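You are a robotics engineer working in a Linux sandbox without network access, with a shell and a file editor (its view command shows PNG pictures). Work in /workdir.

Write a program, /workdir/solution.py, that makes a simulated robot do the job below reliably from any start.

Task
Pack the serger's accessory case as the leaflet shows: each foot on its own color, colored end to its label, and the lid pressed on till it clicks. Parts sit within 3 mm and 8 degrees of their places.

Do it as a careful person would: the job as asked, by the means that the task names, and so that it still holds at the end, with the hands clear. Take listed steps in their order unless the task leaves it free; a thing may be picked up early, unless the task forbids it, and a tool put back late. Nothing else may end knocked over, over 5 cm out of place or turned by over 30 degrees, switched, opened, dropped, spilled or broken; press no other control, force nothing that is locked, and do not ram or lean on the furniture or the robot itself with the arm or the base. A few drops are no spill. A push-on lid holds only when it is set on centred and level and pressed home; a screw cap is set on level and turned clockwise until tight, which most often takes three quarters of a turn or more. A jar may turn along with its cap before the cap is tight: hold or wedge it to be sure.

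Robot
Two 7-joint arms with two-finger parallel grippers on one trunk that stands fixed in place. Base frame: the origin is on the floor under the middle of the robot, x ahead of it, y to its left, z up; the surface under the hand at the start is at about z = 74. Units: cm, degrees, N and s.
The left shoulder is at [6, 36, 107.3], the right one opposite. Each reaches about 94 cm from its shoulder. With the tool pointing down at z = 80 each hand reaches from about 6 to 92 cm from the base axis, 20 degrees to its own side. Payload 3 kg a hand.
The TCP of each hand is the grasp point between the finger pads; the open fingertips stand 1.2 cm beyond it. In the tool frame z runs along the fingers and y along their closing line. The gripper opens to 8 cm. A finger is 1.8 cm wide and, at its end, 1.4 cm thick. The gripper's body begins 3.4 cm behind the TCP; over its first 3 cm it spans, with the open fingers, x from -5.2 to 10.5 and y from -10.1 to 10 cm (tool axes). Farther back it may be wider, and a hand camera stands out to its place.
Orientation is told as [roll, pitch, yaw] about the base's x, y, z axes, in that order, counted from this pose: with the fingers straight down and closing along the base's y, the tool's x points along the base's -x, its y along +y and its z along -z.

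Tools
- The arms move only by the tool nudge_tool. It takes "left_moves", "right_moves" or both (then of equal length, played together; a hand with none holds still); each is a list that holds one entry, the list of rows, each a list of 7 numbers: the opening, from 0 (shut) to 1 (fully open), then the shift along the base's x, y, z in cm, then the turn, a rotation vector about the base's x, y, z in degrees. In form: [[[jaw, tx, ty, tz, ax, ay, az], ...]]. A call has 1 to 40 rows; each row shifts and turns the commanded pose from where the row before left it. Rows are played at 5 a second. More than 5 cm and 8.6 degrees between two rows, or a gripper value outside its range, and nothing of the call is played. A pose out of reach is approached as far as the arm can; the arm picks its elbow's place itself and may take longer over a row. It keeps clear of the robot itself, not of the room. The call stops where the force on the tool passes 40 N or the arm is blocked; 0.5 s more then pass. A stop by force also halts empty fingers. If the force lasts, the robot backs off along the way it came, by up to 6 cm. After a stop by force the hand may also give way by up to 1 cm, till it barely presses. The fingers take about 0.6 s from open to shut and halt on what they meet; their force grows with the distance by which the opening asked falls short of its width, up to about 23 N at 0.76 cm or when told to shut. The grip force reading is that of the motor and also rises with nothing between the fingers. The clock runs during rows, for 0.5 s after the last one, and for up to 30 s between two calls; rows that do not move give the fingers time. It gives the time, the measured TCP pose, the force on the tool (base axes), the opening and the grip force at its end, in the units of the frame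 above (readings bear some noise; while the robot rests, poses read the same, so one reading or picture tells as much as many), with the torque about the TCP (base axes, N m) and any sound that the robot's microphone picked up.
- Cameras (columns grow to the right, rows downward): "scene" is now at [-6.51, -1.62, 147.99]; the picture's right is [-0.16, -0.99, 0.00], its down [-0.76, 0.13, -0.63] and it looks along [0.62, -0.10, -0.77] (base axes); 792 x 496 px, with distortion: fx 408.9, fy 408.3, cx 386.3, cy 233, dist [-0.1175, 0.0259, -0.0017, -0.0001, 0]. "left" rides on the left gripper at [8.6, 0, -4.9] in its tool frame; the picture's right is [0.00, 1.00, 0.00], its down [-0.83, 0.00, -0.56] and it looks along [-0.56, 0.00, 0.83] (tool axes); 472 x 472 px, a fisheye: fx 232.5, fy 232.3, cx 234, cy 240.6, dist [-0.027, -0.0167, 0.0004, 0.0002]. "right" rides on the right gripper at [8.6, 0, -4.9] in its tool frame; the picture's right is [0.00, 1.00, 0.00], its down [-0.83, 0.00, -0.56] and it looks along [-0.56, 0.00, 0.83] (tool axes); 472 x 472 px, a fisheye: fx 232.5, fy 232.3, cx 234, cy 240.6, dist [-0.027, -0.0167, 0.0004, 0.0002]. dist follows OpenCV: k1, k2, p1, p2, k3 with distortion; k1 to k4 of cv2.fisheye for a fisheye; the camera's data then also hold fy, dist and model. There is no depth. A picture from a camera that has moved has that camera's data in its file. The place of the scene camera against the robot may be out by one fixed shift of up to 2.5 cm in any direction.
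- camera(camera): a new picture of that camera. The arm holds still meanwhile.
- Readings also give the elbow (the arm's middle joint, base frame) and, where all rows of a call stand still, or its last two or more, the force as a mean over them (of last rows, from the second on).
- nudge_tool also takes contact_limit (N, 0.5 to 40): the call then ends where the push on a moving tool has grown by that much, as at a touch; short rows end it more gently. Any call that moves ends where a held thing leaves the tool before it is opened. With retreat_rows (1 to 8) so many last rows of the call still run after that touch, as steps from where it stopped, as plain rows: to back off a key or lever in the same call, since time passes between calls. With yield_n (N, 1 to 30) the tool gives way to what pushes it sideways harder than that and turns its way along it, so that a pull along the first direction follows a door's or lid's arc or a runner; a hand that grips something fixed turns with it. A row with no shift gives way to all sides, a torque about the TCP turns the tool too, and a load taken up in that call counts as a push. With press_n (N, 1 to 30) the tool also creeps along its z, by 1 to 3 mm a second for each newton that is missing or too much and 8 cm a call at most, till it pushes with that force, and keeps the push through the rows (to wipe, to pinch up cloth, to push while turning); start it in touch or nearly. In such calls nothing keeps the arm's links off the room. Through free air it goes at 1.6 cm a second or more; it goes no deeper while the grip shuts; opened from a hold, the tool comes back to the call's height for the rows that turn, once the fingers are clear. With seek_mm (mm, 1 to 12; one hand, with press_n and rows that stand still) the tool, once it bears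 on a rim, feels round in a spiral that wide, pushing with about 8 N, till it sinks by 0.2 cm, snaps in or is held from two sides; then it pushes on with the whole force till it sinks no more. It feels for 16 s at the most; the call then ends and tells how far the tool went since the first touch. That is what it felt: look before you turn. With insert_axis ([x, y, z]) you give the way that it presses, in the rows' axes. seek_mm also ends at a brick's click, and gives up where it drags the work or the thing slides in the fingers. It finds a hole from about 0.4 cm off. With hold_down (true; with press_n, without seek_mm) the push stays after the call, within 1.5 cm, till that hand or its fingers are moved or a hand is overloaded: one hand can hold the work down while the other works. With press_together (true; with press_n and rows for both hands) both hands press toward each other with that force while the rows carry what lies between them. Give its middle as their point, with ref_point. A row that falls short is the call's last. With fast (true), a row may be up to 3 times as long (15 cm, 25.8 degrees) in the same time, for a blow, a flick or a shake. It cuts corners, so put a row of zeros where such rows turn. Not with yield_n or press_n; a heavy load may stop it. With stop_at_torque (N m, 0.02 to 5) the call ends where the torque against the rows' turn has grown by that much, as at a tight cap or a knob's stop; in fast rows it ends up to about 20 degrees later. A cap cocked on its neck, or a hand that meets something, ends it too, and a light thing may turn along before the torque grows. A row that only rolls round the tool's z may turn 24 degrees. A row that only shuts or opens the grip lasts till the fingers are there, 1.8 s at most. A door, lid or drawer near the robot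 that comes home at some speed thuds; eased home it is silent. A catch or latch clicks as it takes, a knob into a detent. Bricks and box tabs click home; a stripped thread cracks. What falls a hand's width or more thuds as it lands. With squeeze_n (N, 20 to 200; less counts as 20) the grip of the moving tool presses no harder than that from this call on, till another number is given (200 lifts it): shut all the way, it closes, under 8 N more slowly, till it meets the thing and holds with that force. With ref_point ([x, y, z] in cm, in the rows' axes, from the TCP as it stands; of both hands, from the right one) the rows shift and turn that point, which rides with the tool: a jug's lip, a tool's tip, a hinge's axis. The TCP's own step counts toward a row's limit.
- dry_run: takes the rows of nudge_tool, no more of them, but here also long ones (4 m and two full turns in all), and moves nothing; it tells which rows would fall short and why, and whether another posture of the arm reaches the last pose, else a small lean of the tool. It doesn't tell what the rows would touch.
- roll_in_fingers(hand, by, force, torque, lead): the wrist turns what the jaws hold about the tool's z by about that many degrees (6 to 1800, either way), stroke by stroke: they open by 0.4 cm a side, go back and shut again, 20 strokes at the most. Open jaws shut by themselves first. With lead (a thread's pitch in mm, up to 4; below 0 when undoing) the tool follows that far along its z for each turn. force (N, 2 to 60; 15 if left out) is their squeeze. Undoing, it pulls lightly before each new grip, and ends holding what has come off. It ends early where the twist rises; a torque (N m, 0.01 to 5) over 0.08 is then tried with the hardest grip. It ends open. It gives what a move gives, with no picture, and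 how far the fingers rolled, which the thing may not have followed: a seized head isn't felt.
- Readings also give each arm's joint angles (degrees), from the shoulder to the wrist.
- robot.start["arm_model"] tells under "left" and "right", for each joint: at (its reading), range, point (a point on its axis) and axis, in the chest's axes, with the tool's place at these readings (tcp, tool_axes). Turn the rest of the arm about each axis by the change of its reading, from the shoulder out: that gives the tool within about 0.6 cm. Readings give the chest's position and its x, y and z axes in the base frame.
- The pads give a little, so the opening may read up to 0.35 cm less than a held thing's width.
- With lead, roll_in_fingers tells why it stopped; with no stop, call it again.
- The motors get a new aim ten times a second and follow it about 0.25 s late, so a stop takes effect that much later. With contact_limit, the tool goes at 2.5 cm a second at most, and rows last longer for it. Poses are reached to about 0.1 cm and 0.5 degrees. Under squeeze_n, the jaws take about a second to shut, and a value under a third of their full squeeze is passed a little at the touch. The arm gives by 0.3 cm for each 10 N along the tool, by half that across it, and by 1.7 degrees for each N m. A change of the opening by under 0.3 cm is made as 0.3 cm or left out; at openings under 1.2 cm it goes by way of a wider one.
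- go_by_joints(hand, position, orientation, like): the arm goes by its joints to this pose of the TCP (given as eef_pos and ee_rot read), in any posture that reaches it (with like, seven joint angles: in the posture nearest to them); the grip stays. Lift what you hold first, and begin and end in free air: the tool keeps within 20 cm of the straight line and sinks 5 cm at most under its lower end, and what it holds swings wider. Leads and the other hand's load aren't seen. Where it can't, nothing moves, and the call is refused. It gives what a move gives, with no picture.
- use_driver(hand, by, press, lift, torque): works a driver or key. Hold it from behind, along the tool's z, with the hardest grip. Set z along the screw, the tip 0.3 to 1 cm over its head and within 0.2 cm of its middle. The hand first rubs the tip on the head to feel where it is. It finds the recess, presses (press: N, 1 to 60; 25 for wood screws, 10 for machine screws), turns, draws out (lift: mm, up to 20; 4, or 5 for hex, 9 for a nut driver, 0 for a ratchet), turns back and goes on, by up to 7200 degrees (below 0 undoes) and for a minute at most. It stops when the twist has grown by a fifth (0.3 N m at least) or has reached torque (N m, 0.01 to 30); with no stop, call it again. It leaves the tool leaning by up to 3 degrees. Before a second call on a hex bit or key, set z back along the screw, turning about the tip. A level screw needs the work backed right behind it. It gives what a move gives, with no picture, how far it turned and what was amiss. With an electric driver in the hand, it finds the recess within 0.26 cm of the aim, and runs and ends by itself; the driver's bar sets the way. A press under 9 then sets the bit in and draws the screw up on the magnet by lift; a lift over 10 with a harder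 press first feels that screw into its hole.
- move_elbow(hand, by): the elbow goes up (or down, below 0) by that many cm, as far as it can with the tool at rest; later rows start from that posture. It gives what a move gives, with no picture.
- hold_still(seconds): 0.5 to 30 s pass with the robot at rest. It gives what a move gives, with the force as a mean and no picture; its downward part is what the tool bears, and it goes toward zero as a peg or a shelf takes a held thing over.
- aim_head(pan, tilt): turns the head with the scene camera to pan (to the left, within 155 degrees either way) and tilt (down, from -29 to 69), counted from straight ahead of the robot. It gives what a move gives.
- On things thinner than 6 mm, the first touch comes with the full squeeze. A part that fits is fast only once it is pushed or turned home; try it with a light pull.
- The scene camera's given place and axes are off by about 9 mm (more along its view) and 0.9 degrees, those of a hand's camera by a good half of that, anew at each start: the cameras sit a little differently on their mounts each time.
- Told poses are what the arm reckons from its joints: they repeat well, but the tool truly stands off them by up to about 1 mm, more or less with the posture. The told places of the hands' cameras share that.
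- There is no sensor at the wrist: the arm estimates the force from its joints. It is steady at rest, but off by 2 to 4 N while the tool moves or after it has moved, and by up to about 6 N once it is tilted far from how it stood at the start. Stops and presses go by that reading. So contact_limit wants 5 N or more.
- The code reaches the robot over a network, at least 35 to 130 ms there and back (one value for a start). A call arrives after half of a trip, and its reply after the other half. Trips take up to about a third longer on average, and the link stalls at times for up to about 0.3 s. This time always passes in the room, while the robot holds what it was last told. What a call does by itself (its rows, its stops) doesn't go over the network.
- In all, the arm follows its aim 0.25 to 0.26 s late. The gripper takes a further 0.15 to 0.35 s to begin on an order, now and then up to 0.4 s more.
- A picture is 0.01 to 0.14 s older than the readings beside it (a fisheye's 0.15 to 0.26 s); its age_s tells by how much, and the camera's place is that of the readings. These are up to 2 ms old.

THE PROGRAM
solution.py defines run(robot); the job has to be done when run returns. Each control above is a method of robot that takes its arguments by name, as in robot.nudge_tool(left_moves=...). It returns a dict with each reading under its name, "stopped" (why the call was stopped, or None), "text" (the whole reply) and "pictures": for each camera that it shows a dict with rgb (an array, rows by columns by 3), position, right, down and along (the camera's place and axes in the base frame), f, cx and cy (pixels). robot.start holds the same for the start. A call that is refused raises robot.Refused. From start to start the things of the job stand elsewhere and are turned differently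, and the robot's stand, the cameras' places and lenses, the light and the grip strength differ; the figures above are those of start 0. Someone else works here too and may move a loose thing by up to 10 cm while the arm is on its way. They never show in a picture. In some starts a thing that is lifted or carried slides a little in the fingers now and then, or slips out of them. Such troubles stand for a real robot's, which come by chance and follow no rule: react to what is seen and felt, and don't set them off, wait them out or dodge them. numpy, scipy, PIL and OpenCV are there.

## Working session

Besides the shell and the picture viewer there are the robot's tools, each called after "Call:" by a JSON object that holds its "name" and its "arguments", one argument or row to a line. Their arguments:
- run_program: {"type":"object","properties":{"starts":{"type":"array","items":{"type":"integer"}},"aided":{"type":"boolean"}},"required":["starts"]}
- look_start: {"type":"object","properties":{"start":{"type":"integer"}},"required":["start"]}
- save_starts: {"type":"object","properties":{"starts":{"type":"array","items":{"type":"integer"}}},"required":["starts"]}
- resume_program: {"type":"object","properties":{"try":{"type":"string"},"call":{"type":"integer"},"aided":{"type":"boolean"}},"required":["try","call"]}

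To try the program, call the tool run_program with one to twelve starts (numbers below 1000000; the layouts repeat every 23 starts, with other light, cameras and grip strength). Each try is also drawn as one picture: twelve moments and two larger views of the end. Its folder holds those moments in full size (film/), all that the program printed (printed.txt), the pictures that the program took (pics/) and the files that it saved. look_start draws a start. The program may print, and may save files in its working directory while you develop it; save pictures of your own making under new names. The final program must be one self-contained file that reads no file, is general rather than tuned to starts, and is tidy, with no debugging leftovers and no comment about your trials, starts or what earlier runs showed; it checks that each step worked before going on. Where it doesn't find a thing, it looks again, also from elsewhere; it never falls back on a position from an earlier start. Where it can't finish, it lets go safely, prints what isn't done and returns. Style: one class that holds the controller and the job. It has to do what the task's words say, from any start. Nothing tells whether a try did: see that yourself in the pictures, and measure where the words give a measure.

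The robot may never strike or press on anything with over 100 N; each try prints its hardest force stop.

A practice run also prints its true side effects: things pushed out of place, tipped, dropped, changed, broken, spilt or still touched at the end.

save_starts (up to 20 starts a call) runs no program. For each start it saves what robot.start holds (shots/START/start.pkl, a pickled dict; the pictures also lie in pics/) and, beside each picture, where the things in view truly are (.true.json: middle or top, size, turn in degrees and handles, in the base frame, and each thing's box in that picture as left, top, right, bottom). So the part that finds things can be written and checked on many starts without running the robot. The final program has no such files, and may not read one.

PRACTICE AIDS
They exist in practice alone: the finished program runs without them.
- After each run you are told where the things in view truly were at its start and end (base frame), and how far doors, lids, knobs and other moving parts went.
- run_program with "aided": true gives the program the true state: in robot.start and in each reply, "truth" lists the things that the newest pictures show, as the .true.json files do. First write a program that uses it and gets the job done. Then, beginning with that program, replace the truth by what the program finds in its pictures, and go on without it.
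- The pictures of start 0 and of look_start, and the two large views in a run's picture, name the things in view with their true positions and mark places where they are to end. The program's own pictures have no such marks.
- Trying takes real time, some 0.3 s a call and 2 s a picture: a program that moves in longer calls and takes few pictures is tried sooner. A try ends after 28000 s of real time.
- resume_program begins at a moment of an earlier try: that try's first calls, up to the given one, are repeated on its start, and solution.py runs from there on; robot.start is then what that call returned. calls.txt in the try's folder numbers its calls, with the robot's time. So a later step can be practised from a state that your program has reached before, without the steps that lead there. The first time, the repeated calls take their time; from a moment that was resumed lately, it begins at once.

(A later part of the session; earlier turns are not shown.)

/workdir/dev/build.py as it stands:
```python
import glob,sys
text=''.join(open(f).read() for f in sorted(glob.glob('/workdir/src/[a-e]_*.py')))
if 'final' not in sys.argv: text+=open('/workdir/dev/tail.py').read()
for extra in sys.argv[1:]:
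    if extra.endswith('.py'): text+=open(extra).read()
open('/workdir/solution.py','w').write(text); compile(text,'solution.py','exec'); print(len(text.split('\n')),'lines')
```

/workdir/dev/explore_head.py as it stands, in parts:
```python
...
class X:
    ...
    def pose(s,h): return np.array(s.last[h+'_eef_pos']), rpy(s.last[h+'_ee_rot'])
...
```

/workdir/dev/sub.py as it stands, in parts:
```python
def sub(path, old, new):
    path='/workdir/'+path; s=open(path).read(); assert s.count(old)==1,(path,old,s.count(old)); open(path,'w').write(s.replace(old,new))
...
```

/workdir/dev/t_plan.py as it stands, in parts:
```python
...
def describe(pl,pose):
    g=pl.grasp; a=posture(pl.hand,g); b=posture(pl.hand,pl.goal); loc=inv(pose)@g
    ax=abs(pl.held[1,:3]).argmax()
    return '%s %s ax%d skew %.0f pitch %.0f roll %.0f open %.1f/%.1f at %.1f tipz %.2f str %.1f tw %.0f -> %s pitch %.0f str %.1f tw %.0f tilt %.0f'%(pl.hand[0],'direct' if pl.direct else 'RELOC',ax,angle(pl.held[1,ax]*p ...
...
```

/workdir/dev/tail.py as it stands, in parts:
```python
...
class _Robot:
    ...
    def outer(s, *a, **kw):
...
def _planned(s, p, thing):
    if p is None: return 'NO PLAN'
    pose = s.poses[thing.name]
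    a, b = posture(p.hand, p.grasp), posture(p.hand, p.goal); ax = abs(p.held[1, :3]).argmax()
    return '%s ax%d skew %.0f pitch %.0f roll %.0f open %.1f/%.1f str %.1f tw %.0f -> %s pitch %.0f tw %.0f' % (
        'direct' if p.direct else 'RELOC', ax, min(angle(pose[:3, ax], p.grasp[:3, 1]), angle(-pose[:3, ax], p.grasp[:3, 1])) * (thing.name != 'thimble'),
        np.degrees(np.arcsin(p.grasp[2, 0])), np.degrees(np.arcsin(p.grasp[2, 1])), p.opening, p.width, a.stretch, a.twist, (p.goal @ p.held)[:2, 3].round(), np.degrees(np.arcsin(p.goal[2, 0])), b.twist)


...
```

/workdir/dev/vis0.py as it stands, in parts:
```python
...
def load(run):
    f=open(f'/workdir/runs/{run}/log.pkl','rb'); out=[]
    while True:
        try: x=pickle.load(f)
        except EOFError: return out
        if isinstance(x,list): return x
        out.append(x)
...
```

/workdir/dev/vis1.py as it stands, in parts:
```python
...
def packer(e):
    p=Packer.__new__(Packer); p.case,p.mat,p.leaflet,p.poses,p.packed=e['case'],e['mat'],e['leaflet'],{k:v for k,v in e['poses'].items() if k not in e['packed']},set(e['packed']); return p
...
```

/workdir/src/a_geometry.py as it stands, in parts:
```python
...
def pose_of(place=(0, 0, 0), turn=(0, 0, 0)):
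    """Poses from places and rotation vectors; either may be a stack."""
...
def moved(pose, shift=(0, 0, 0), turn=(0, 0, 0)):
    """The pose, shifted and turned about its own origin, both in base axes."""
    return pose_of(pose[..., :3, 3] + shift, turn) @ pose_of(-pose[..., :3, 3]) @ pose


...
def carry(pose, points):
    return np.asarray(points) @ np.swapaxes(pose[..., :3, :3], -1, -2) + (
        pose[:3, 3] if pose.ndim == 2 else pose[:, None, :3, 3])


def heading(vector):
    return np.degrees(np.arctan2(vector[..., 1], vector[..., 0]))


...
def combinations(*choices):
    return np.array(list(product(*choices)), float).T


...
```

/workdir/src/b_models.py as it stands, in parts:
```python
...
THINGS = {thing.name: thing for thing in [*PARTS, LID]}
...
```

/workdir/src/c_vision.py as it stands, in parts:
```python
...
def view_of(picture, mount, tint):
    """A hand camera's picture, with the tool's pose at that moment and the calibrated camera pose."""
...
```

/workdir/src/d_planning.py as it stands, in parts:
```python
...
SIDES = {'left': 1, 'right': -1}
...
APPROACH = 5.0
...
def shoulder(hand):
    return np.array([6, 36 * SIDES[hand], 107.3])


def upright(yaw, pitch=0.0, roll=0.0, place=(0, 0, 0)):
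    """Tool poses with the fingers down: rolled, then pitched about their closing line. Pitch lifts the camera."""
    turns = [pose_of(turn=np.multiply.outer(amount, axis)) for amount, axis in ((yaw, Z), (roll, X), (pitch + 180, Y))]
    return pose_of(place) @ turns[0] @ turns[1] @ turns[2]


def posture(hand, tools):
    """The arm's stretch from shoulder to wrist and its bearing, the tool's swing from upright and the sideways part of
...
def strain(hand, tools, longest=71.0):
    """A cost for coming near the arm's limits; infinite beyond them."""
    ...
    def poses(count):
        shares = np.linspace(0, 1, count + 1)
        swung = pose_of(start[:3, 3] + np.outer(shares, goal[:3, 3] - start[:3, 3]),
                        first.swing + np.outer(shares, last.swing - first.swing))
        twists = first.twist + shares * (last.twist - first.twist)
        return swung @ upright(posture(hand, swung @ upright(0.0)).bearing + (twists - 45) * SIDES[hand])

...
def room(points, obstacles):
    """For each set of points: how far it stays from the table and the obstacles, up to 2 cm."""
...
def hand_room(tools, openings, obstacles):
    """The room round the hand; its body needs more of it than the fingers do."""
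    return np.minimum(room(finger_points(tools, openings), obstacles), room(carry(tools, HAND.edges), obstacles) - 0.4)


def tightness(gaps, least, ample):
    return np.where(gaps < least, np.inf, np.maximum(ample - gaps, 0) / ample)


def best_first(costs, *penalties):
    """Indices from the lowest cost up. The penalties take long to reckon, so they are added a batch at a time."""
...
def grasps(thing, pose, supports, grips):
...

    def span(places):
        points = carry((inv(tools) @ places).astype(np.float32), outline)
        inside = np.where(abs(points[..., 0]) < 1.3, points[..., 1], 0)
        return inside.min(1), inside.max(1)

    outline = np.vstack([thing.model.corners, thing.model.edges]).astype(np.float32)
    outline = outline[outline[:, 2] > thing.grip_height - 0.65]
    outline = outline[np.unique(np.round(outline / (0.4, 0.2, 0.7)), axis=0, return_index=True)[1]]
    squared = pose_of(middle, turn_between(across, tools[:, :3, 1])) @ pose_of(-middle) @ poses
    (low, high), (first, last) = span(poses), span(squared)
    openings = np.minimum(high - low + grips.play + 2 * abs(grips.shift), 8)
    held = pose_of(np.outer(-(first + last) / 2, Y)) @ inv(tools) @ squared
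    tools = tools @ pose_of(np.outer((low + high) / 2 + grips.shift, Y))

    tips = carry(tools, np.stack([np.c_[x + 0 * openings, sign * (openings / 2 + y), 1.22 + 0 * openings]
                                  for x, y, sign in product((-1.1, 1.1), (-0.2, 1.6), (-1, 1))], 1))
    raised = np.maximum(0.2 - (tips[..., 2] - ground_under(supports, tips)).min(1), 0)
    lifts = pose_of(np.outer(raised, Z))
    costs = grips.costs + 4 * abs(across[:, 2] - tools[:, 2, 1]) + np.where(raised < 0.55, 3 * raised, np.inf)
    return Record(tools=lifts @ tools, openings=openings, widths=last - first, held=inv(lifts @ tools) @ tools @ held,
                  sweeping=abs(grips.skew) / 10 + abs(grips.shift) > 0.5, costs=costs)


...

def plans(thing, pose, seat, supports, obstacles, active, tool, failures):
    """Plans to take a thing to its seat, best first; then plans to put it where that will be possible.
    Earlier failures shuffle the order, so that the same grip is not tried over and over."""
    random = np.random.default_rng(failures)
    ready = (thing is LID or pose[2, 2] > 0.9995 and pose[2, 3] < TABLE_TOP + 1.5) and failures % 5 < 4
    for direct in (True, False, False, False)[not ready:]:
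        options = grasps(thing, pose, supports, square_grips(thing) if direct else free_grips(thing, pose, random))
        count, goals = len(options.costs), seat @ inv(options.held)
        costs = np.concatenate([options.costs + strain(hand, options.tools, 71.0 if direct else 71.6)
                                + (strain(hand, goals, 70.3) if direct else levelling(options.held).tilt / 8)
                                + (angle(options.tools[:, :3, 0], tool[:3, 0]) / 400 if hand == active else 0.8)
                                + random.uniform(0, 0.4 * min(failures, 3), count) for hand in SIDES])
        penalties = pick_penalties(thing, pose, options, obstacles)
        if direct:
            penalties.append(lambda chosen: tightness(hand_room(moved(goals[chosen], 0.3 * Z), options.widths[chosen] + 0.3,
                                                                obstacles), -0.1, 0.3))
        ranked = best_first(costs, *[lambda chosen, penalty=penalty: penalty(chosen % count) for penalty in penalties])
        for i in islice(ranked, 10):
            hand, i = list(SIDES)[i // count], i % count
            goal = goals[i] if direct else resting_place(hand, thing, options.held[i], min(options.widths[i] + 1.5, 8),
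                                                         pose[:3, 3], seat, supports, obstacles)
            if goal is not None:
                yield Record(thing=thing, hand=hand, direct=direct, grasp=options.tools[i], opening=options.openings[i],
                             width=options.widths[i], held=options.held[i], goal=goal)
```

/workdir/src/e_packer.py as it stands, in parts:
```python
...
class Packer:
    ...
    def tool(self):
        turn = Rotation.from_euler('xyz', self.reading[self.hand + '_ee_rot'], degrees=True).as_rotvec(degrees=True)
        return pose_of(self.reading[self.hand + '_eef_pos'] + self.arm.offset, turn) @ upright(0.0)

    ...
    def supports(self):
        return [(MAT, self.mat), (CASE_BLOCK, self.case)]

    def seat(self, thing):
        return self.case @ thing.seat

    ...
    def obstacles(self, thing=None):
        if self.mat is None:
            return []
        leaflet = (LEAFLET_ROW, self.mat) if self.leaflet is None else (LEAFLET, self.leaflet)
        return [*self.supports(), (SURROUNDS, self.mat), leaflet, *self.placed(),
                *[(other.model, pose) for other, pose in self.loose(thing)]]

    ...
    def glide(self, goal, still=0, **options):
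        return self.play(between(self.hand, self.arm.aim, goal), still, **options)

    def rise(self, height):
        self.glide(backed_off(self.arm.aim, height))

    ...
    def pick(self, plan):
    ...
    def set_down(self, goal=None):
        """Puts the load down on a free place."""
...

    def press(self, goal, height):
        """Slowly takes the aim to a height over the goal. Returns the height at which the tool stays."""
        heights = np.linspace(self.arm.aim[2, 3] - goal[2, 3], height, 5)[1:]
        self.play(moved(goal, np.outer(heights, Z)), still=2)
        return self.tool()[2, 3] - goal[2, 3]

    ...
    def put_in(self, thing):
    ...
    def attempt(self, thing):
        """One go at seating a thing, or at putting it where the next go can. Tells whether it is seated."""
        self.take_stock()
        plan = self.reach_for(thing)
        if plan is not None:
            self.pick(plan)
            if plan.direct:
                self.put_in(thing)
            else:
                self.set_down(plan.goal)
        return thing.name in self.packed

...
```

```bash
cd /workdir && for s in 14 17 18; do echo "=== $s"; grep -B16 "TROUBLE in lower" runs/019_start$s/trace.txt | grep "press to\|measure_load\|pick w\|choose_plan" | cut -c1-210 | awk '/press to/{printf "%s ", $8; next}{print}' ; echo; done; sed -n '/-- needle case failures 2/,/check_seat/p' runs/019_start13/trace.txt | cut -c1-160; grep -n "needle case\|oil" shots/13/pics/*scene*.true.json | head -3
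```

```text
=== 14
 331   651s l choose_plan direct ax1 skew 0 pitch -0 roll 0 open 3.6/1.2 str 44.9 tw -60 -> [66. -0.] pitch 0 tw -13 (0.1s)
 334   664s l choose_plan direct ax1 skew 0 pitch -0 roll 0 open 3.6/1.2 str 44.9 tw -60 -> [66. -0.] pitch 0 tw -13 (0.1s)
 338   682s l pick width 1.11/1.20 (0.0s)
 340   686s l measure_load held change [ 0.   -0.06  0.   -0.   -0.    0.  ] err [ 0.1  -0.1  -0.08] dyaw -0.5 tilt 0.4/0; goal [-0.04  0.   -0.02 -0.01]; case err [ 0.13 -0.13  0.  ] dyaw 0.5 tilt 0.0/0 (0.6s)
0.30 0.32 0.32 0.35 0.30 0.37 0.40 0.31 0.34 0.33 0.33 
=== 17
 159   299s l choose_plan direct ax1 skew 0 pitch -0 roll 0 open 4.2/1.8 str 46.8 tw 89 -> [63. 11.] pitch 0 tw -111 (0.2s)
 162   304s l choose_plan direct ax1 skew 0 pitch -0 roll 0 open 4.2/1.8 str 46.8 tw 89 -> [63. 11.] pitch 0 tw -111 (0.2s)
 166   313s l pick width 1.71/1.78 (0.0s)
 168   320s l measure_load held change [ 0.    0.08 -0.   -0.    0.   -0.  ] err [0.13 0.21 0.57] dyaw 0.4 tilt 0.1/2; goal [-0.06 -0.04 -0.02  0.13]; case err [-0.19  0.12  0.  ] dyaw 0.5 tilt 0.0/0 (0.2s)
0.43 0.59 0.45 0.52 0.83 0.80 0.78 0.47 0.44 0.74 0.75 
=== 18
 239   474s l choose_plan direct ax1 skew 0 pitch -0 roll 0 open 3.0/1.8 str 61.6 tw 5 -> [67.  3.] pitch -0 tw 75 (0.1s)
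 242   481s l choose_plan direct ax1 skew 0 pitch -0 roll 0 open 3.0/1.8 str 61.6 tw 5 -> [67.  3.] pitch -0 tw 75 (0.1s)
 246   531s l pick width 1.78/1.78 (12.5s)
 248   535s l measure_load held change [ 0.    0.02  0.   -0.    0.    0.  ] err [0.1  0.09 0.51] dyaw -0.2 tilt 0.1/1; goal [-0.07 -0.01  0.    0.31]; case err [-0.04 -0.04  0.  ] dyaw 0.1 tilt 0.0/0 (0.4s)
0.49 0.91 0.79 0.79 0.78 0.49 0.80 0.78 0.81 0.81 0.80  390   822s l choose_plan direct ax1 skew 0 pitch -0 roll 0 open 4.7/2.3 str 50.2 tw -56 -> [71. 12.] pitch 0 tw -23 (0.1s)
 394   832s l pick width 2.34/2.30 (0.0s)
 396   836s l measure_load held change [ 0.    0.05  0.   -0.   -0.   -0.  ] err [-0.06  0.04  0.16] dyaw 0.2 tilt 0.2/4; goal [ 0.06  0.03 -0.01 -0.02]; case err [-0.04 -0.01  0.  ] dyaw 0.2 tilt 0.0/0 (0.6s)
0.43 0.51 0.43 0.45 0.43 0.70 0.67 0.67 0.62 0.29 0.24 0.55 
-- needle case failures 2
 301   616s l find_case_again  (4.0s)
 324   662s r note lid w 25.5 at [ 65.4 -28.8  74.9] err [-0.   -0.17 -0.02] dyaw -0.7 tilt 0.0/0 (0.0s)
 324   662s r note looper brush w 10.8 at [85.   8.7 74.9] err [ 0.07 -0.06 -0.08] dyaw 0.1 tilt 0.0/0 (0.0s)
 324   662s r note needle inserter w 8.2 at [81.1 32.1 74.9] err [ 0.11 -0.09 -0.  ] dyaw 1.9 tilt 0.0/0 (0.0s)
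 324   662s r note oil bottle w 9.5 at [66.1 31.1 74.9] err [0.01 0.11 0.05] dyaw -2.6 tilt 0.0/0 (0.0s)
 324   662s r note needle case w 10.2 at [80.8 11.1 74.9] err [-0.15  0.06  0.02] dyaw -0.0 tilt 0.0/0 (0.0s)
 324   662s r survey mat [71.34  1.01 74.  ] leaflet [99.77 -2.7  73.91] true [99.0, -2.4, 87.3] (32.9s)
 326   695s l choose_plan direct ax1 skew 0 pitch -0 roll 0 open 2.1/1.5 str 70.7 tw -32 -> [68. -1.] pitch -0 tw -14 (0.1s)
 330   706s l note needle case w 9.4 at [80.8 11.1 74.9] err [-0.09  0.1   0.02] dyaw -0.2 tilt 0.0/0 (0.0s)
 331   706s l choose_plan direct ax1 skew 0 pitch -0 roll 0 open 2.1/1.5 str 70.7 tw -32 -> [68. -1.] pitch -0 tw -14 (0.1s)
 333   714s l note needle case w 8.8 at [80.8 11.1 74.9] err [-0.09  0.1   0.02] dyaw -0.2 tilt 0.0/0 (0.0s)
 334   714s l choose_plan direct ax1 skew 0 pitch -0 roll 0 open 2.1/1.5 str 70.7 tw -32 -> [68. -1.] pitch -0 tw -14 (0.1s)
 338   726s l pick width 1.51/1.52 (0.0s)
 340   729s l measure_load held change [-0.    0.01  0.   -0.    0.    0.01] err [-0.1   0.12  0.03] dyaw -0.2 tilt 0.1/0; goal [-0.04 -0.13 -0.   -0.01]; case 
 342   734s l press to 0.20: z 0.20 F 2.3 (0.0s)
 343   736s l press to -0.35: z 0.05 F 10.0 (0.0s)
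 344   738s l press to 0.00: z 0.05 F 5.1 (0.0s)
 350   746s l check_seat needle case True err [-0.09 -0.    0.03] dyaw -0.1 tilt 0.0/0 distinct True off  (0.2s)
1:{"time_s": 0.0, "things": [{"name": "accessory case", "centre": [66.0, 1.0, 75.9], "size": [24.8, 15.6, 2.0], "yaw": -90.0, "tilt": 0, "foot_top_z": [74.9, 76.9], "box": [338, 203, 445, 256]}, {"name": "blind hem foot", "centre": [82.8, 18.8, 75.6], "size": [1.8, 4.4, 1.4], "yaw": -138.0, "tilt": 0, "foot_top_z": [74.9, 76.3], "box": [322, 176, 339, 189]}, {"name": "elastic foot", "centre": [63.9, 44.7, 74.7], "size": [1.8, 4.4, 1.4], "yaw": -88.0, "tilt": 0, "foot_top_z": [74.0, 75.4], "box": [210, 220, 223, 237]}, {"name": "piping foot", "centre": [77.5, 19.9, 75.6], "size": [1.8, 4.4, 1.5], "yaw": -164.0, "tilt": 0, "foot_top_z": [74.9, 76.4], "box": [315, 190, 332, 200]}, {"name": "beading foot", "centre": [54.3, 29.2, 74.9], "size": [1.8, 4.4, 1.5], "yaw": 175.0, "tilt": 90, "foot_top_z": [74.0, 75.8], "box": [257, 255, 278, 265]}, {"name": "ruffle foot", "centre": [80.3, 40.6, 75.3], "size": [1.8, 4.4, 1.6], "yaw": -142.0, "tilt": 14, "foot_top_z": [74.0, 76.6], "box": [242, 179, 260, 193]}, {"name": "cording foot", "centre": [68.9, 19.1, 75.7], "size": [1.8, 4.4, 1.6], "yaw": 79.0, "tilt": 0, "foot_top_z": [74.9, 76.5], "box": [315, 208, 327, 225]}, {"name": "oil bottle", "centre": [66.0, 31.2, 75.7], "size": [6.7, 2.4, 1.7], "yaw": -130.0, "tilt": 0, "foot_top_z": [74.9, 76.6], "box": [259, 211, 280, 229]}, {"name": "needle case", "centre": [80.7, 11.0, 75.6], "size": [5.8, 1.6, 1.5], "yaw": -95.0, "tilt": 0, "foot_top_z": [74.9, 76.4], "box": [347, 184, 370, 194]}, {"name": "thimble", "centre": [69.7, 37.2, 76.0], "size": [1.9, 1.9, 2.2], "yaw": -101.0, "tilt": 0, "foot_top_z": [74.9, 77.1], "box": [247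, 206, 256, 216]}, {"name": "looper brush", "centre": [84.8, 8.6, 75.6], "size": [9.6, 1.8, 1.4], "yaw": 100.0, "tilt": 0, "foot_top_z": [74.9, 76.3], "box": [351, 175, 385, 184]}, {"name": "needle inserter", "centre": [81.0, 32.1, 75.6], "size": [6.8, 2.4, 1.4], "yaw": 44.0, "tilt": 0, "foot_top_z": [74.9, 76.3], "box": [271, 175, 290, 193]}, {"name": "accessory case lid", "centre": [65.3, -28.6, 77.7], "size": [24.3, 15.1, 5.6], "yaw": -159.0, "tilt": 0, "foot_top_z": [74.9, 80.5], "box": [465, 193, 572, 283]}, {"name": "accessory board", "centre": [71.2, 1.0, 74.4], "size": [76.0, 30.0, 0.9], "yaw": -90.0, "tilt": 0, "foot_top_z": [74.0, 74.9], "box": [229, 175, 556, 271]}, {"name": "teal t-shirt", "centre": [69.7, -52.1, 76.8], "corners": [[60.6, -44.3, 75.3], [68.2, -63.1, 75.1], [81.4, -56.9, 74.7], [70.2, -42.1, 77.8]], "top_z": 81.3, "own_corners": [[63.4, -50.3, 74.2], [66.3, -59.0, 74.2], [69.3, -61.7, 74.1], [65.3, -43.8, 74.1]], "lies_open": 0.2, "neck": [79.7, -54.2, 74.2], "box": [565, 195, 645, 259]}]}
```

```bash
cd /workdir && cat dev/vis1.py | head -70; cat dev/t_plan.py; cat dev/mkexp.py
```

```text
exec(open('/workdir/dev/vis0.py').read())
def newview(e):
    v=view_of(e['picture'],e['mount'],e['tint']); rgb=e['picture']['rgb']
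    v=screened(v,fingers(v.tool,e['width'])); v.rgb=rgb; return v
NAMES={'lid':'accessory case lid','case':'accessory case'}
def tr(e,name):
    return next((t for t in e['truth'] if t['name']==NAMES.get(name,name)),None)
def others(e,name=None):
    poses={**e['poses'],**{n:e['case']@THINGS[n].seat for n in e['packed']}}
    return [(THINGS[n].outline,p) for n,p in poses.items() if n!=name]
def draw(im,A,view,model,pose,colour=(0,255,255),found=True,reach=2):
    e=find_edges(model,pose,view,reach)
    for p,f in zip(project(view,carry(pose,e.points)),e.found):
        cv2.circle(im,tuple(np.round((A@[*p,1])*8).astype(int)),9,colour,-1,cv2.LINE_AA,3)
        if found: cv2.circle(im,tuple(np.round((A@[*f,1])*8).astype(int)),7,(255,0,255),-1,cv2.LINE_AA,3)
def zoom(view,c,half,size,gain=1.3):
    k=size/(2*half); A=np.array([[k,0,size/2-k*c[0]],[0,k,size/2-k*c[1]]])
    return np.clip(cv2.warpAffine(view.rgb,A,(size,size),flags=cv2.INTER_CUBIC)*float(gain),0,255).astype(np.uint8),A
import json
def picview(run,name,mount,tint):
    p=json.load(open(f'/workdir/runs/{run}/pics/{name}.json')); p['rgb']=cv2.imread(f'/workdir/runs/{run}/pics/{name}.png')[:,:,::-1].copy()
    m=moved(MOUNT,mount[:3],mount[3:]); v=view_of(p,m,np.array(tint)); v=screened(v,fingers(v.tool,8)); v.rgb=p['rgb']; return v
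def packer(e):
    p=Packer.__new__(Packer); p.case,p.mat,p.leaflet,p.poses,p.packed=e['case'],e['mat'],e['leaflet'],{k:v for k,v in e['poses'].items() if k not in e['packed']},set(e['packed']); return p
def fullview(e):
    v=view_of(e['picture'],e['mount'],e['tint']); v.rgb=e['picture']['rgb']
    return screened(v if e['mat'] is None else without_floor(v,e['mat']),fingers(v.tool,e['width']))
def grey(ev): return np.dstack([np.clip(ev*127+128,0,255)]*3).astype(np.uint8)
def label(im,t): cv2.putText(im,t,(3,14),0,.45,(255,255,0),1,cv2.LINE_AA); return im
def surveys(L):
    out=[];cur=[]
    for i,e in enumerate(L):
        if 'survey' in e['where'][:1]: cur.append(i)
        if len(cur)==len(SURVEY) or (cur and 'survey' not in e['where'][:1]): out.append(cur); cur=[]
    return out
def agreement(model, pose, views):
    total, area = np.sum([support(model, pose[None], view, evidence_maps(model, view)) for view in views], (0, 2))
    return total / (area + 1)
exec(open('/workdir/dev/vis0.py').read())
import json
def layout(s):
    T={}
    for c in ['scene','left','right']:
        for t in json.load(open(f'/workdir/shots/{s}/pics/000_{c}.true.json'))['things']: T[t['name']]=t
    for r in glob.glob(f'/workdir/runs/00[69]_start{s}'): T={**truths(load(r.split('/')[-1])),**T}
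    b=T['accessory board']; mat=pose_of([*b['centre'][:2],74],Z*(b['yaw']+90)); case=truth_pose(T['accessory case'])
    lf=T.get('accessory case leaflet')
    leaf=pose_of([*lf['centre'][:2],74],Z*(lf['yaw']+90))@pose_of(X*-9.65) if lf else pose_of((mat[0,3]+18.3,pickle.load(open('/workdir/tmp/leafy.pkl','rb'))[s]+.8,74))
    poses={}
    for p in PARTS+[LID]:
        t=T['accessory case lid' if p is LID else p.name]; yaw=t['yaw']+(90 if 'foot' in p.name else 0); mid=(p.model.low+p.model.high)/2
        a=np.radians(np.arange(0,360,5)) if t['tilt']<60 else np.array([0.])
        P=pose_of(turn=Z*yaw)@pose_of(turn=np.c_[np.cos(a),np.sin(a),0*a]*t['tilt'])
        P=settled(p.model,moved(P,np.array(t['centre'])-P[:,:3,:3]@mid),[(MAT,mat)])
        poses[p.name]=P[carry(P,mid[None])[:,0,2].argmin()]
    return mat,case,leaf,poses
def describe(pl,pose):
    g=pl.grasp; a=posture(pl.hand,g); b=posture(pl.hand,pl.goal); loc=inv(pose)@g
    ax=abs(pl.held[1,:3]).argmax()
    return '%s %s ax%d skew %.0f pitch %.0f roll %.0f open %.1f/%.1f at %.1f tipz %.2f str %.1f tw %.0f -> %s pitch %.0f str %.1f tw %.0f tilt %.0f'%(pl.hand[0],'direct' if pl.direct else 'RELOC',ax,angle(pl.held[1,ax]*pose[:3,ax],g[:3,1]),np.degrees(np.arcsin(g[2,0])),np.degrees(np.arcsin(g[2,1])),pl.opening,pl.width,loc[0,3],finger_points(g[None],pl.width)[...,2].min()-carry(pose,PART.get(pl.thing.name,LID).model.corners)[:,2].min(),a.stretch,a.twist,(pl.goal@pl.held)[:3,3].round(1),np.degrees(np.arcsin(pl.goal[2,0])),b.stretch,b.twist,angle((pl.goal@pl.held)[:3,2],Z))
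if __name__=='__main__':
  for s in map(int,sys.argv[1:]):
    mat,case,leaf,poses=layout(s); hand='left'; print('layout',s); sup=[(MAT,mat),(CASE_BLOCK,case)]
    for p in PARTS+[LID]:
        for attempt in range(3):
            t=time.time()
            obs=[(MAT,mat),(CASE_BLOCK,case),(SURROUNDS,mat),(LEAFLET,leaf@pose_of(X*-0.3))]+[(q.model,poses[q.name]) for q in PARTS+[LID] if q is not p]
            pose=poses[p.name]; flat=pose[2,2]>.999 and lies_level(p.model,pose,sup)
            pl=next(plans(p,pose,case@p.seat,sup,obs,hand,upright(0.),0),None)
            if pl is None: print('  ',p.name,'NO PLAN',pose[:3,3],heading(pose[:3,0]).round(),'leaf',leaf[:2,3],'%.1fs'%(time.time()-t)); break
            if (not pl.direct and (attempt or pose[2,2]>.999 or pose[2,2]<.5 or abs(pl.grasp[2,0])>.5)) or '-v' in sys.argv or pl.opening-pl.width<1: print('  ',p.name,describe(pl,pose),'%.1fs'%(time.time()-t))
            hand=pl.hand; P=pl.goal@pl.held
            if pl.direct: poses[p.name]=P; break
            poses[p.name]=settled(p.model,pose_of(P[:3,3],Z*heading(P[:3,0]))[None],sup)[0]
        else: print('  ',p.name,'NEVER DIRECT')
"""python3 dev/mkexp.py RUN LOOKINDEX body.py : dev build + restored state + experiment(p) in body.py"""
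import pickle,sys,base64,subprocess
run,i,body=sys.argv[1],int(sys.argv[2]),sys.argv[3]
L=pickle.load(open(f'/workdir/runs/{run}/log.pkl','rb')); e=dict(L[i]); e.pop('picture')
e['cal']={l['hand']:(l['mount'],l['tint']) for l in L}
open('/workdir/tmp/_state.py','w').write('''
import base64 as _b
_S=_pickle.loads(_b.b64decode(%r))
def restore(robot):
    r=_Robot(robot); p=Packer.__new__(Packer); start=robot.start
    pics={h:r.camera(camera=h)['pictures'][h] for h in SIDES}
    r.start=dict(start,pictures=pics); Packer.__init__(p,r)
    for h in SIDES:
        p.hands[h].mount,p.hands[h].tint=_S['cal'][h]; p.hands[h].opening=start[h+'_grip_width']
    p.hand=_S['hand']; p.case,p.mat,p.leaflet,p.poses,p.packed=[_S[k] for k in('case','mat','leaflet','poses','packed')]
    if _S['held'] is not None: p.load=Record(thing=THINGS[_S['thing']],held=_S['held']); p.arm.opening=0
    return p
def run(robot):
    try: experiment(restore(robot))
    except Exception: _tb.print_exc(file=_sys.stdout)
    _pickle.dump(_LOG, open('log.pkl', 'wb'))
'''%base64.b64encode(pickle.dumps(e)))
subprocess.run(['python3','/workdir/dev/build.py','/workdir/tmp/_state.py',body]); print('resume at call',e['call']-1)
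```

```bash
cd /workdir
sed -n '/-- looper brush failures 0/,$p' runs/019_start12/trace.txt | cut -c1-170 | head -12; sed -n 300,308p runs/019_start12/trace.txt | cut -c1-200; grep -n "way is blocked" -B6 runs/019_start12/trace.txt | head -30 | cut -c1-200; ls runs/019_start12 runs/019_start12/film; grep survey runs/019_start12/trace.txt | head -2
```

```text
-- looper brush failures 0
 409   853s l choose_plan NO PLAN (2.0s)
 411   868s l note looper brush w 11.4 at [93.3 22.2 74. ] err [ 0.02 -0.15 -0.07] dyaw -0.1 tilt 0.0/0 (0.0s)
 411   868s l choose_plan NO PLAN (2.1s)
 411   868s l TROUBLE in approach: there is no way to grip it
-- looper brush failures 1
 413   876s l find_case_again  (9.5s)
 413   876s l choose_plan NO PLAN (2.2s)
 415   900s l note looper brush w 11.3 at [93.3 22.2 74. ] err [-0.01 -0.15 -0.08] dyaw -0.1 tilt 0.0/0 (0.0s)
 415   900s l choose_plan NO PLAN (2.3s)
 415   900s l TROUBLE in approach: there is no way to grip it
-- looper brush failures 2
-- looper brush failures 3
 597  1506s l find_case_again  (6.7s)
 598  1506s l choose_plan RELOC ax0 skew 17 pitch 43 roll -4 open 8.0/9.6 str 71.6 tw -114 -> [52. 12.] pitch 42 tw -98 (1.8s)
 602  1527s l note looper brush w 10.5 at [93.2 22.1 74. ] err [-0.06 -0.12 -0.08] dyaw -0.2 tilt 0.0/0 (0.0s)
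 603  1527s l choose_plan RELOC ax0 skew 17 pitch 43 roll -4 open 8.0/9.6 str 71.5 tw -114 -> [52. 12.] pitch 42 tw -98 (1.9s)
 605  1539s l note looper brush w 8.6 at [93.2 22.1 74. ] err [-0.06 -0.12 -0.08] dyaw -0.2 tilt 0.0/0 (0.0s)
 606  1539s l choose_plan RELOC ax0 skew 17 pitch 43 roll -4 open 8.0/9.6 str 71.5 tw -114 -> [52. 12.] pitch 42 tw -98 (1.8s)
 610  1550s l TROUBLE in pick: it does not sit in the fingers as it should
-- looper brush failures 4
353- 699  1811s l note looper brush w 10.9 at [93.  22.3 74. ] err [-0.03 -0.1  -0.07] dyaw -0.4 tilt 0.0/0 (0.0s)
354- 699  1811s l choose_plan NO PLAN (1.8s)
355- 699  1811s l TROUBLE in approach: there is no way to grip it
356--- looper brush failures 11
357- 701  1816s l find_case_again  (5.8s)
358-      ! 712  None ['left hand out of reach, approached as far as the arm can: row 5 (row 5: joint 1 at its end (1 is at the shoulder); short by 0.9 cm and 1.0 degrees)']
359: 712  1838s l TROUBLE in travel: the way is blocked
360- 714  1840s l find_case_again  (6.3s)
361-      ! 715  None ['left hand out of reach, approached as far as the arm can: row 2 (row 2: joint 1 at its end (1 is at the shoulder); short by 2.1 cm and 1.0 degrees)']
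362: 715  1847s l TROUBLE in travel: the way is blocked
363- 717  1849s l find_case_again  (6.7s)
364-      ! 718  None ['left hand out of reach, approached as far as the arm can: row 2 (row 2: joint 1 at its end (1 is at the shoulder); short by 1.9 cm and 1.0 degrees)']
365: 718  1857s l TROUBLE in travel: the way is blocked
366- 720  1858s l find_case_again  (6.3s)
367-      ! 731  None ['left hand out of reach, approached as far as the arm can: row 5 (row 5: joint 1 at its end (1 is at the shoulder); short by 1.0 cm and 1.0 degrees)']
368: 731  1879s l TROUBLE in travel: the way is blocked
369- 733  1881s l find_case_again  (6.1s)
370-      ! 734  None ['left hand out of reach, approached as far as the arm can: row 2 (row 2: joint 1 at its end (1 is at the shoulder); short by 2.1 cm and 1.0 degrees)']
371: 734  1888s l TROUBLE in travel: the way is blocked
372- 736  1890s l find_case_again  (7.6s)
373-      ! 737  None ['left hand out of reach, approached as far as the arm can: row 2 (row 2: joint 1 at its end (1 is at the shoulder); short by 2.2 cm and 1.0 degrees)']
374: 737  1899s l TROUBLE in travel: the way is blocked
375- 739  1900s l find_case_again  (6.4s)
376-      ! 750  None ['left hand out of reach, approached as far as the arm can: row 5 (row 5: joint 1 at its end (1 is at the shoulder); short by 1.1 cm and 1.0 degrees)']
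377: 750  1921s l TROUBLE in travel: the way is blocked
378- 752  1923s l find_case_again  (6.1s)
379-      ! 753  None ['left hand out of reach, approached as far as the arm can: row 2 (row 2: joint 1 at its end (1 is at the shoulder); short by 2.1 cm and 1.0 degrees)']
380: 753  1931s l TROUBLE in travel: the way is blocked
381- 755  1932s l find_case_again  (5.4s)
382-      ! 756  None ['left hand out of reach, approached as far as the arm can: row 2 (row 2: joint 1 at its end (1 is at the shoulder); short by 2.1 cm and 1.0 degrees)']
runs/019_start12:
calls.txt
film
film.png
log.pkl
pics
printed.txt
solution.py
trace.txt

runs/019_start12/film:
00_0s.png
01_59s.png
02_114s.png
03_214s.png
04_337s.png
05_551s.png
06_802s.png
07_1002s.png
08_1244s.png
09_1636s.png
10_2023s.png
11_2411s.png
  57   101s r survey mat [76.23  1.11 73.97] leaflet [104.28  -7.1   73.95] true [104.0, -7.2, 87.3] (50.6s)
 440   959s r survey mat [76.24  1.15 73.98] leaflet [104.26  -7.1   74.06] true [104.0, -7.2, 87.3] (15.1s)
```

```bash
cd /workdir && cat > tmp/j1.py <<'E'
exec(open('/workdir/dev/vis1.py').read())
import pickle
st=pickle.load(open('/workdir/shots/12/start.pkl','rb'))
for h in SIDES: print(h,[j['range'] for j in st['arm_model'][h]['joints']] if 'joints' in st['arm_model'][h] else st['arm_model'][h])
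L=load('019_start12')
last=None
for e in L:
    if e['hand']=='left' and (e['call']>380 and e['call']<760):
        v=view_of(e['picture'],e['mount'],e['tint'])
        if last is None or e['call']-last>14: print(e['call'],e['where'][:1],v.tool[:3,3].round(),np.round(e['joints'])); last=e['call']
E
OMP_NUM_THREADS=1 python3 tmp/j1.py
```

```text
left {'at': [4.37, -31.68, 4.41, 145.12, 2.53, 66.43, 7.12], 'range': [[-164.0, 164.0], [-99.0, 99.0], [-164.0, 164.0], [6.0, 174.0], [-164.0, 164.0], [-33.0, 179.0], [-209.0, 119.0]], 'point': [[6.0, 36.0, 0.0], [6.0, 36.0, 0.0], [-10.55, 37.26, 26.89], [-3.61, 36.1, 31.21], [34.55, 30.97, 23.46], [34.55, 30.97, 23.46], [43.29, 29.87, 12.77]], 'axis': [[0.0, 0.0, -1.0], [0.0761, 0.9971, 0.0], [0.5236, -0.04, -0.851], [0.1412, 0.9892, 0.0404], [-0.91, 0.1136, 0.3987], [0.1238, 0.9923, -0.0001], [-0.0013, 0.0003, 1.0]], 'slides': [False, False, False, False, False, False, False], 'tcp': [43.31, 29.87, 2.77], 'tool_axes': [[-1.0, -0.0002, -0.0013], [-0.0002, 1.0, -0.0003], [0.0013, -0.0003, -1.0]]}
right {'at': [16.83, -0.3, 4.17, 131.09, -0.03, 49.28, 20.89], 'range': [[-164.0, 164.0], [-99.0, 99.0], [-164.0, 164.0], [6.0, 174.0], [-164.0, 164.0], [-33.0, 179.0], [-209.0, 119.0]], 'point': [[6.0, -36.0, 0.0], [6.0, -36.0, 0.0], [5.84, -36.05, 31.6], [13.54, -33.09, 31.64], [45.72, -20.75, 12.8], [45.72, -20.75, 12.8], [53.92, -17.6, 2.09]], 'axis': [[0.0, 0.0, 1.0], [-0.2895, 0.9572, 0.0], [-0.005, -0.0015, 1.0], [-0.3584, 0.9336, -0.0004], [0.7069, 0.2711, -0.6533], [-0.3587, 0.9335, -0.0007], [-0.0009, -0.0011, -1.0]], 'slides': [False, False, False, False, False, False, False], 'tcp': [53.91, -17.61, -7.91], 'tool_axes': [[-1.0, -0.0022, 0.0009], [-0.0022, 1.0, -0.0011], [-0.0009, -0.0011, -1.0]]}
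381 ['approach'] [82. 29. 85.] [-10.  57.  23.  67. -23.  60. -78.]
407 ['put_in'] [65. 10. 83.] [ -1.  40.  27. 104. -26.  43. -53.]
423 ['survey'] [52. 39. 92.] [ -42.   -0.   38.  144.    0.   36. -136.]
443 ['approach'] [87. 20. 81.] [   5.   62.   11.   68.  -49.   32. -113.]
459 ['survey'] [52. 39. 92.] [ -33.    0.   29.  144.    0.   36. -136.]
479 ['approach'] [87. 20. 81.] [   8.   61.    6.   69.  -43.   30. -115.]
495 ['survey'] [52. 39. 92.] [ -23.    0.   19.  143.   -0.   36. -135.]
515 ['approach'] [87. 20. 81.] [  13.   62.   -2.   68.  -32.   28. -120.]
531 ['survey'] [52. 39. 92.] [ -13.    0.    9.  143.    0.   36. -135.]
551 ['approach'] [87. 20. 81.] [  20.   62.  -10.   70.  -20.   26. -126.]
567 ['approach'] [87. 20. 81.] [  18.   62.   -8.   70.  -23.   27. -124.]
595 ['approach'] [87. 20. 81.] [  24.   62.  -17.   70.  -10.   25. -132.]
613 ['find_case_again'] [72.  4. 94.] [  25.   40.    2.   79.   -1.   61. -150.]
629 ['survey'] [84. 11. 90.] [  36.   56.  -22.   68.  -11.   41. -116.]
645 ['approach'] [82. 20. 84.] [ 33.  70. -37.  51.  21.  69. -85.]
661 ['survey'] [73. 16. 92.] [ 48.  44. -40.  88.  31.  60. -92.]
685 ['approach'] [85. 20. 83.] [  31.   65.  -30.   63.   24.   46. -154.]
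701 ['find_case_again'] [71.  5. 94.] [ 57.  46. -43.  82.  34.  65. -93.]
717 ['find_case_again'] [71.  4. 94.] [160. -82. -90.  76. -82.  92. -90.]
733 ['find_case_again'] [71.  4. 94.] [160. -83. -88.  76. -83.  93. -91.]
749 ['survey'] [85. 32. 92.] [ 148.  -79.  -99.   64.  -91.   84. -101.]
```

View /workdir/runs/019_start12/film/11_2411s.png

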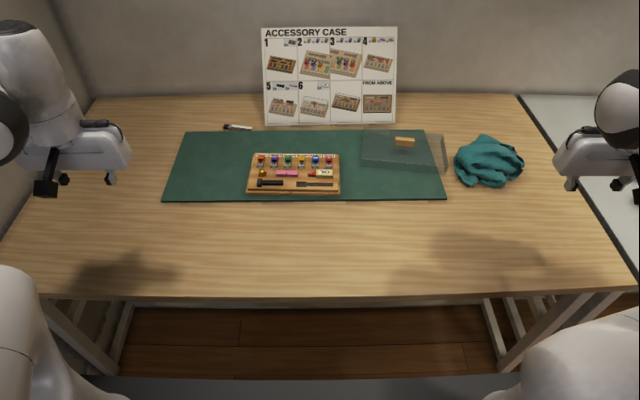

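```bash
cd /workdir && python3 - <<'E'
exec(open('/workdir/dev/sub.py').read())
print(open('/workdir/dev/sub.py').read())
E
cat dev/vis0.py | head -30
cat > tmp/d1.py <<'E'
import sys; sys.argv=['x']
src=open('/workdir/dev/t_plan.py').read().split("if __name__")[0]; exec(src)
L=load('019_start12'); e=[e for e in L if e['call']>=415][0]
p=packer(e); th=THINGS['looper brush']; pose=e['poses'][th.name]
print(pose[:3,3],heading(pose[:3,0]),e['mat'][:3,3],heading(e['mat'][:3,0]),e['leaflet'][:3,3],heading(e['leaflet'][:3,0]))
for dy in (0,4,8,12,16,20,24,28):
    P=moved(pose,dy*pose[:3,0]*np.sign(pose[1,0])); t=time.time()
    for f in range(2):
        pl=next((q for q in plans(th,P,p.seat(th),p.supports(),p.obstacles(th),'left',upright(0.),f) if q.width<7),None)
        print(dy,P[:2,3].round(1),pl and describe(pl,P),'%.1f'%(time.time()-t))
E
OMP_NUM_THREADS=1 python3 tmp/d1.py
```

```text
def sub(path, old, new):
    path='/workdir/'+path; s=open(path).read(); assert s.count(old)==1,(path,old,s.count(old)); open(path,'w').write(s.replace(old,new))
def between(path, start, end, new):
    path='/workdir/'+path; s=open(path).read(); assert s.count(start)==1,(start,s.count(start)); i=s.index(start); j=s.index(end,i) if end else len(s); open(path,'w').write(s[:i]+new+s[j:])
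a,b,c,d,e,tail='src/a_geometry.py','src/b_models.py','src/c_vision.py','src/d_planning.py','src/e_packer.py','dev/tail.py'

import glob,pickle,time,sys
for _f in sorted(glob.glob('/workdir/src/[a-e]_*.py')): exec(compile(open(_f).read(),_f,'exec'))
np.set_printoptions(precision=3,suppress=True,linewidth=170)
def load(run):
    f=open(f'/workdir/runs/{run}/log.pkl','rb'); out=[]
    while True:
        try: x=pickle.load(f)
        except EOFError: return out
        if isinstance(x,list): return x
        out.append(x)
def save(n,im): cv2.imwrite('/workdir/tmp/'+n,np.ascontiguousarray(im[:,:,::-1]))
def grid(ims,n):
    ims=list(ims)
    while len(ims)%n: ims.append(np.zeros_like(ims[0]))
    return np.vstack([np.hstack(ims[i:i+n]) for i in range(0,len(ims),n)])
def tool_pose(r,h):
    p=np.eye(4); p[:3,:3]=Rotation.from_euler('xyz',r[h+'_ee_rot'],degrees=True).as_matrix()@np.diag([-1.,1,-1]); p[:3,3]=r[h+'_eef_pos']; return p
def truth_pose(t): return pose_of([*t['centre'][:2],t['foot_top_z'][0]],[0,0,t['yaw']])
def truths(L):
    T={}
    for l in L:
        for t in l[2]['truth']: T.setdefault(t['name'],t)
    return T
def crop(view,centre,half,size,model=None,pose=None,found=False,gain=1):
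    """magnified picture around a point with the model's visible edges"""
    c=project(view,np.array([centre]))[0]; k=size/(2*half)
    A=np.array([[k,0,size/2-k*c[0]],[0,k,size/2-k*c[1]]]); im=cv2.warpAffine(view.rgb,A,(size,size),flags=cv2.INTER_CUBIC)
    im=np.clip(im*float(gain),0,255).astype(np.uint8)
    if model is not None:
        e=find_edges(model,pose,view,2)Traceback (most recent call last):
  File "/workdir/tmp/d1.py", line 4, in <module>
    p=packer(e); th=THINGS['looper brush']; pose=e['poses'][th.name]
      ^^^^^^
NameError: name 'packer' is not defined. Did you mean: 'Packer'?
```

```bash
cd /workdir && sed -i "2a exec(open('/workdir/dev/vis1.py').read())" tmp/d1.py && OMP_NUM_THREADS=1 python3 tmp/d1.py
```

```text
[93.257 22.221 74.   ] 81.89106771457654 [76.231  1.114 73.97 ] 0.1253442031878144 [94.633 -7.302 73.961] 1.1799727537103706
0 [93.3 22.2] None 1.9
0 [93.3 22.2] None 3.7
4 [93.8 26.2] l RELOC ax1 skew 70 pitch 40 roll 1 open 8.0/1.2 at -1.5 tipz 0.37 str 70.9 tw -112 -> [67. 28. 75.] pitch 40 str 55.9 tw -32 tilt 0 1.8
4 [93.8 26.2] None 3.5
8 [94.4 30.1] l RELOC ax1 skew 68 pitch 38 roll 0 open 8.0/1.2 at -1.2 tipz 0.35 str 71.5 tw -114 -> [67. 28. 75.] pitch 38 str 55.5 tw -33 tilt 0 0.6
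8 [94.4 30.1] l RELOC ax1 skew 64 pitch 36 roll -1 open 8.0/1.2 at -1.7 tipz 0.39 str 71.6 tw -109 -> [67. 28. 75.] pitch 36 str 55.6 tw -33 tilt 0 1.6
12 [94.9 34.1] l RELOC ax1 skew 67 pitch 40 roll 2 open 8.0/1.2 at -2.3 tipz 0.45 str 71.4 tw -114 -> [67. 28. 75.] pitch 39 str 55.8 tw -32 tilt 0 0.4
12 [94.9 34.1] l RELOC ax1 skew 60 pitch 40 roll 3 open 8.0/1.2 at -1.9 tipz 0.56 str 71.1 tw -106 -> [67. 28. 75.] pitch 38 str 55.7 tw -32 tilt 0 0.9
16 [95.5 38.1] None 1.2
16 [95.5 38.1] l RELOC ax1 skew 60 pitch 40 roll 3 open 8.0/1.2 at -1.9 tipz 0.56 str 71.5 tw -109 -> [67. 28. 75.] pitch 38 str 55.7 tw -32 tilt 0 1.7
20 [96.1 42. ] None 1.2
20 [96.1 42. ] None 2.3
24 [96.6 46. ] None 1.2
24 [96.6 46. ] None 2.3
28 [97.2 49.9] None 1.1
28 [97.2 49.9] None 2.3
```

```bash
cd /workdir && cp -r src tmp/src_019 && python3 - <<'E'
exec(open('/workdir/dev/sub.py').read())
sub(d,'''    def span(places):
        points = carry((inv(tools) @ places).astype(np.float32), outline)
        inside = np.where(abs(points[..., 0]) < 1.3, points[..., 1], 0)
''','''    def span(places, half=1.3):
        points = carry((inv(tools) @ places).astype(np.float32), outline)
        inside = np.where(abs(points[..., 0]) < half, points[..., 1], 0)
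''')
sub(d,'''    openings = np.minimum(high - low + grips.play + 2 * abs(grips.shift), 8)
''','''    sound = last - first < np.minimum(np.ptp(span(squared, 0.7), axis=0) + 0.4, 7.4)
    openings = np.minimum(high - low + grips.play + 2 * abs(grips.shift), 8)
''')
sub(d,"np.where(raised < 0.55, 3 * raised, np.inf)","np.where(sound & (raised < 0.55), 3 * raised, np.inf)")
sub(d,'''def plans(thing, pose, seat, supports, obstacles, active, tool, failures):''','''def grip_plans(thing, pose, seat, supports, obstacles, active, tool, failures):''')
s=open('/workdir/'+d).read()
s+='''

def slide_plans(thing, pose, obstacles, can_be_gripped):
    """Plans to slide a thing over free ground, under the shut fingertips, to where it can be gripped."""
    hand = min(SIDES, key=lambda hand: norm(pose[:3, 3] - shoulder(hand)))
    points, spots = carry(pose, thing.model.skin), carry(pose, np.outer(thing.grips, X) + thing.grip_height * Z)
    spots[:, 2] = [points[norm((points - spot)[:, :2], axis=1) < 1, 2].max() for spot in spots]
    which, yaw, pitch = combinations(range(len(spots)), range(0, 360, 10), range(0, 46, 9))
    tools = upright(yaw, pitch) @ pose_of((0.9, 0, -1.22))
    tools = moved(tools, spots[which.astype(int)])
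    length, way = combinations((5, 10, 16), range(0, 360, 10))
    shifts = length[:, None] * pose_of(turn=np.outer(way + heading(pose[:3, 0]), Z))[:, :3, 0]
    costs = norm(pose[:3, 3] + shifts - shoulder(hand), axis=1) + abs(length - 10) / 5 + 2 * abs(np.sin(np.radians(way)))
    tried = 0
    for shift in shifts[np.argsort(costs)]:
        steps = np.outer(np.linspace(0, 1, 12), shift)
        gaps = room(points + 0.4 * Z + steps[:, None], obstacles)
        if gaps.min() < min(gaps[0], 0.3) - 0.02:
            continue
        ranked = best_first(strain(hand, tools, 71.5) + strain(hand, moved(tools, shift), 71.5) + which / 10, *[
            lambda chosen, step=step: tightness(hand_room(moved(tools[chosen], step), 0, obstacles), 0.4, 0.6)
            for step in steps[1::2]])
        for i in islice(ranked, 1):
            tried += 1
            if can_be_gripped(moved(pose, shift)):
                yield Record(thing=thing, hand=hand, held=None, grasp=tools[i], opening=0, goal=moved(tools[i], shift))
        if tried > 12:
            return


def plans(thing, pose, seat, supports, obstacles, *situation):
    """Plans to grip a thing and, after these, plans to slide it."""
    def gripping(place):
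        return grip_plans(thing, place, seat, supports, obstacles, *situation)

    yield from gripping(pose)
    yield from slide_plans(thing, pose, obstacles, lambda place: any(gripping(place)))
'''
open('/workdir/'+d,'w').write(s)
sub(e,'''    def press(self, goal, height):''','''    def slide(self, plan):
        if not self.glide(moved(plan.grasp, 0.4 * Z), contact_limit=10):
            raise RuntimeError('the fingers met something')
        self.press(plan.grasp, -0.3)
        self.glide(moved(plan.goal, -0.3 * Z), contact_limit=15)
        self.poses[plan.thing.name] = self.tool() @ inv(plan.grasp) @ self.poses[plan.thing.name]
        self.rise(APPROACH)

    def press(self, goal, height):''')
sub(e,'''        if plan is not None:
            self.pick(plan)
            if plan.direct:
                self.put_in(thing)
            else:
                self.set_down(plan.goal)
''','''        if plan and plan.held is None:
            self.slide(plan)
        elif plan and plan.direct:
            self.pick(plan)
            self.put_in(thing)
        elif plan:
            self.pick(plan)
            self.set_down(plan.goal)
            self.failures = 0
''')
sub(tail,"    pose = s.poses[thing.name]\n","    pose = s.poses[thing.name]\n    if p.held is None: return 'SLIDE at %s by %s pitch %.0f str %.1f' % (carry(inv(pose), p.grasp[:3, 3]), (p.goal - p.grasp)[:2, 3], np.degrees(np.arcsin(p.grasp[2, 0])), posture(p.hand, p.grasp).stretch)\n")
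sub('dev/mkexp.py',"L=pickle.load(open(f'/workdir/runs/{run}/log.pkl','rb')); e=dict(L[i]); e.pop('picture')","exec(open('/workdir/dev/vis0.py').read())\nL=load(run); e=dict([l for l in L if l['call']>=i][0]); e.pop('picture'); e['packed']=set(e['packed'])")
sub('dev/mkexp.py',"    _pickle.dump(_LOG, open('log.pkl', 'wb'))\n","")
sub('dev/mkexp.py',"RUN LOOKINDEX","RUN CALL")
E
cat > tmp/d2.py <<'E'
import sys; sys.argv=['x']
src=open('/workdir/dev/t_plan.py').read().split("if __name__")[0]; exec(src)
exec(open('/workdir/dev/vis1.py').read())
L=load('019_start12'); e=[e for e in L if e['call']>=415][0]
p=packer(e); th=THINGS['looper brush']; pose=e['poses'][th.name]
for f in range(3):
    t=time.time()
    for pl in islice(plans(th,pose,p.seat(th),p.supports(),p.obstacles(th),'left',upright(0.),f),3):
        if pl.held is None: print(f,'SLIDE at %s by %s pitch %.0f str %.1f %.1f' % (carry(inv(pose), pl.grasp[:3, 3]), (pl.goal - pl.grasp)[:2, 3], np.degrees(np.arcsin(pl.grasp[2, 0])), posture(pl.hand, pl.grasp).stretch,posture(pl.hand, pl.goal).stretch),time.time()-t)
        else: print(f,describe(pl,pose))
E
OMP_NUM_THREADS=1 python3 tmp/d2.py
```

```text
0 SLIDE at [0.83  0.215 2.709] by [1.411 9.9  ] pitch 45 str 71.0 71.4 4.820835828781128
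0 SLIDE at [3.493 0.2   2.749] by [0.705 4.95 ] pitch 45 str 71.4 71.5 6.719213962554932
1 SLIDE at [-3.532  0.224  2.709] by [ 2.257 15.84 ] pitch 45 str 71.0 71.5 8.840214490890503
2 SLIDE at [0.793 0.2   2.709] by [-0.528 15.991] pitch 45 str 71.4 69.6 3.4101755619049072
2 SLIDE at [0.83  0.215 2.709] by [1.411 9.9  ] pitch 45 str 71.0 71.4 4.384026288986206
2 SLIDE at [-3.532  0.224  2.709] by [ 2.257 15.84 ] pitch 45 str 71.0 71.5 8.658867120742798
```

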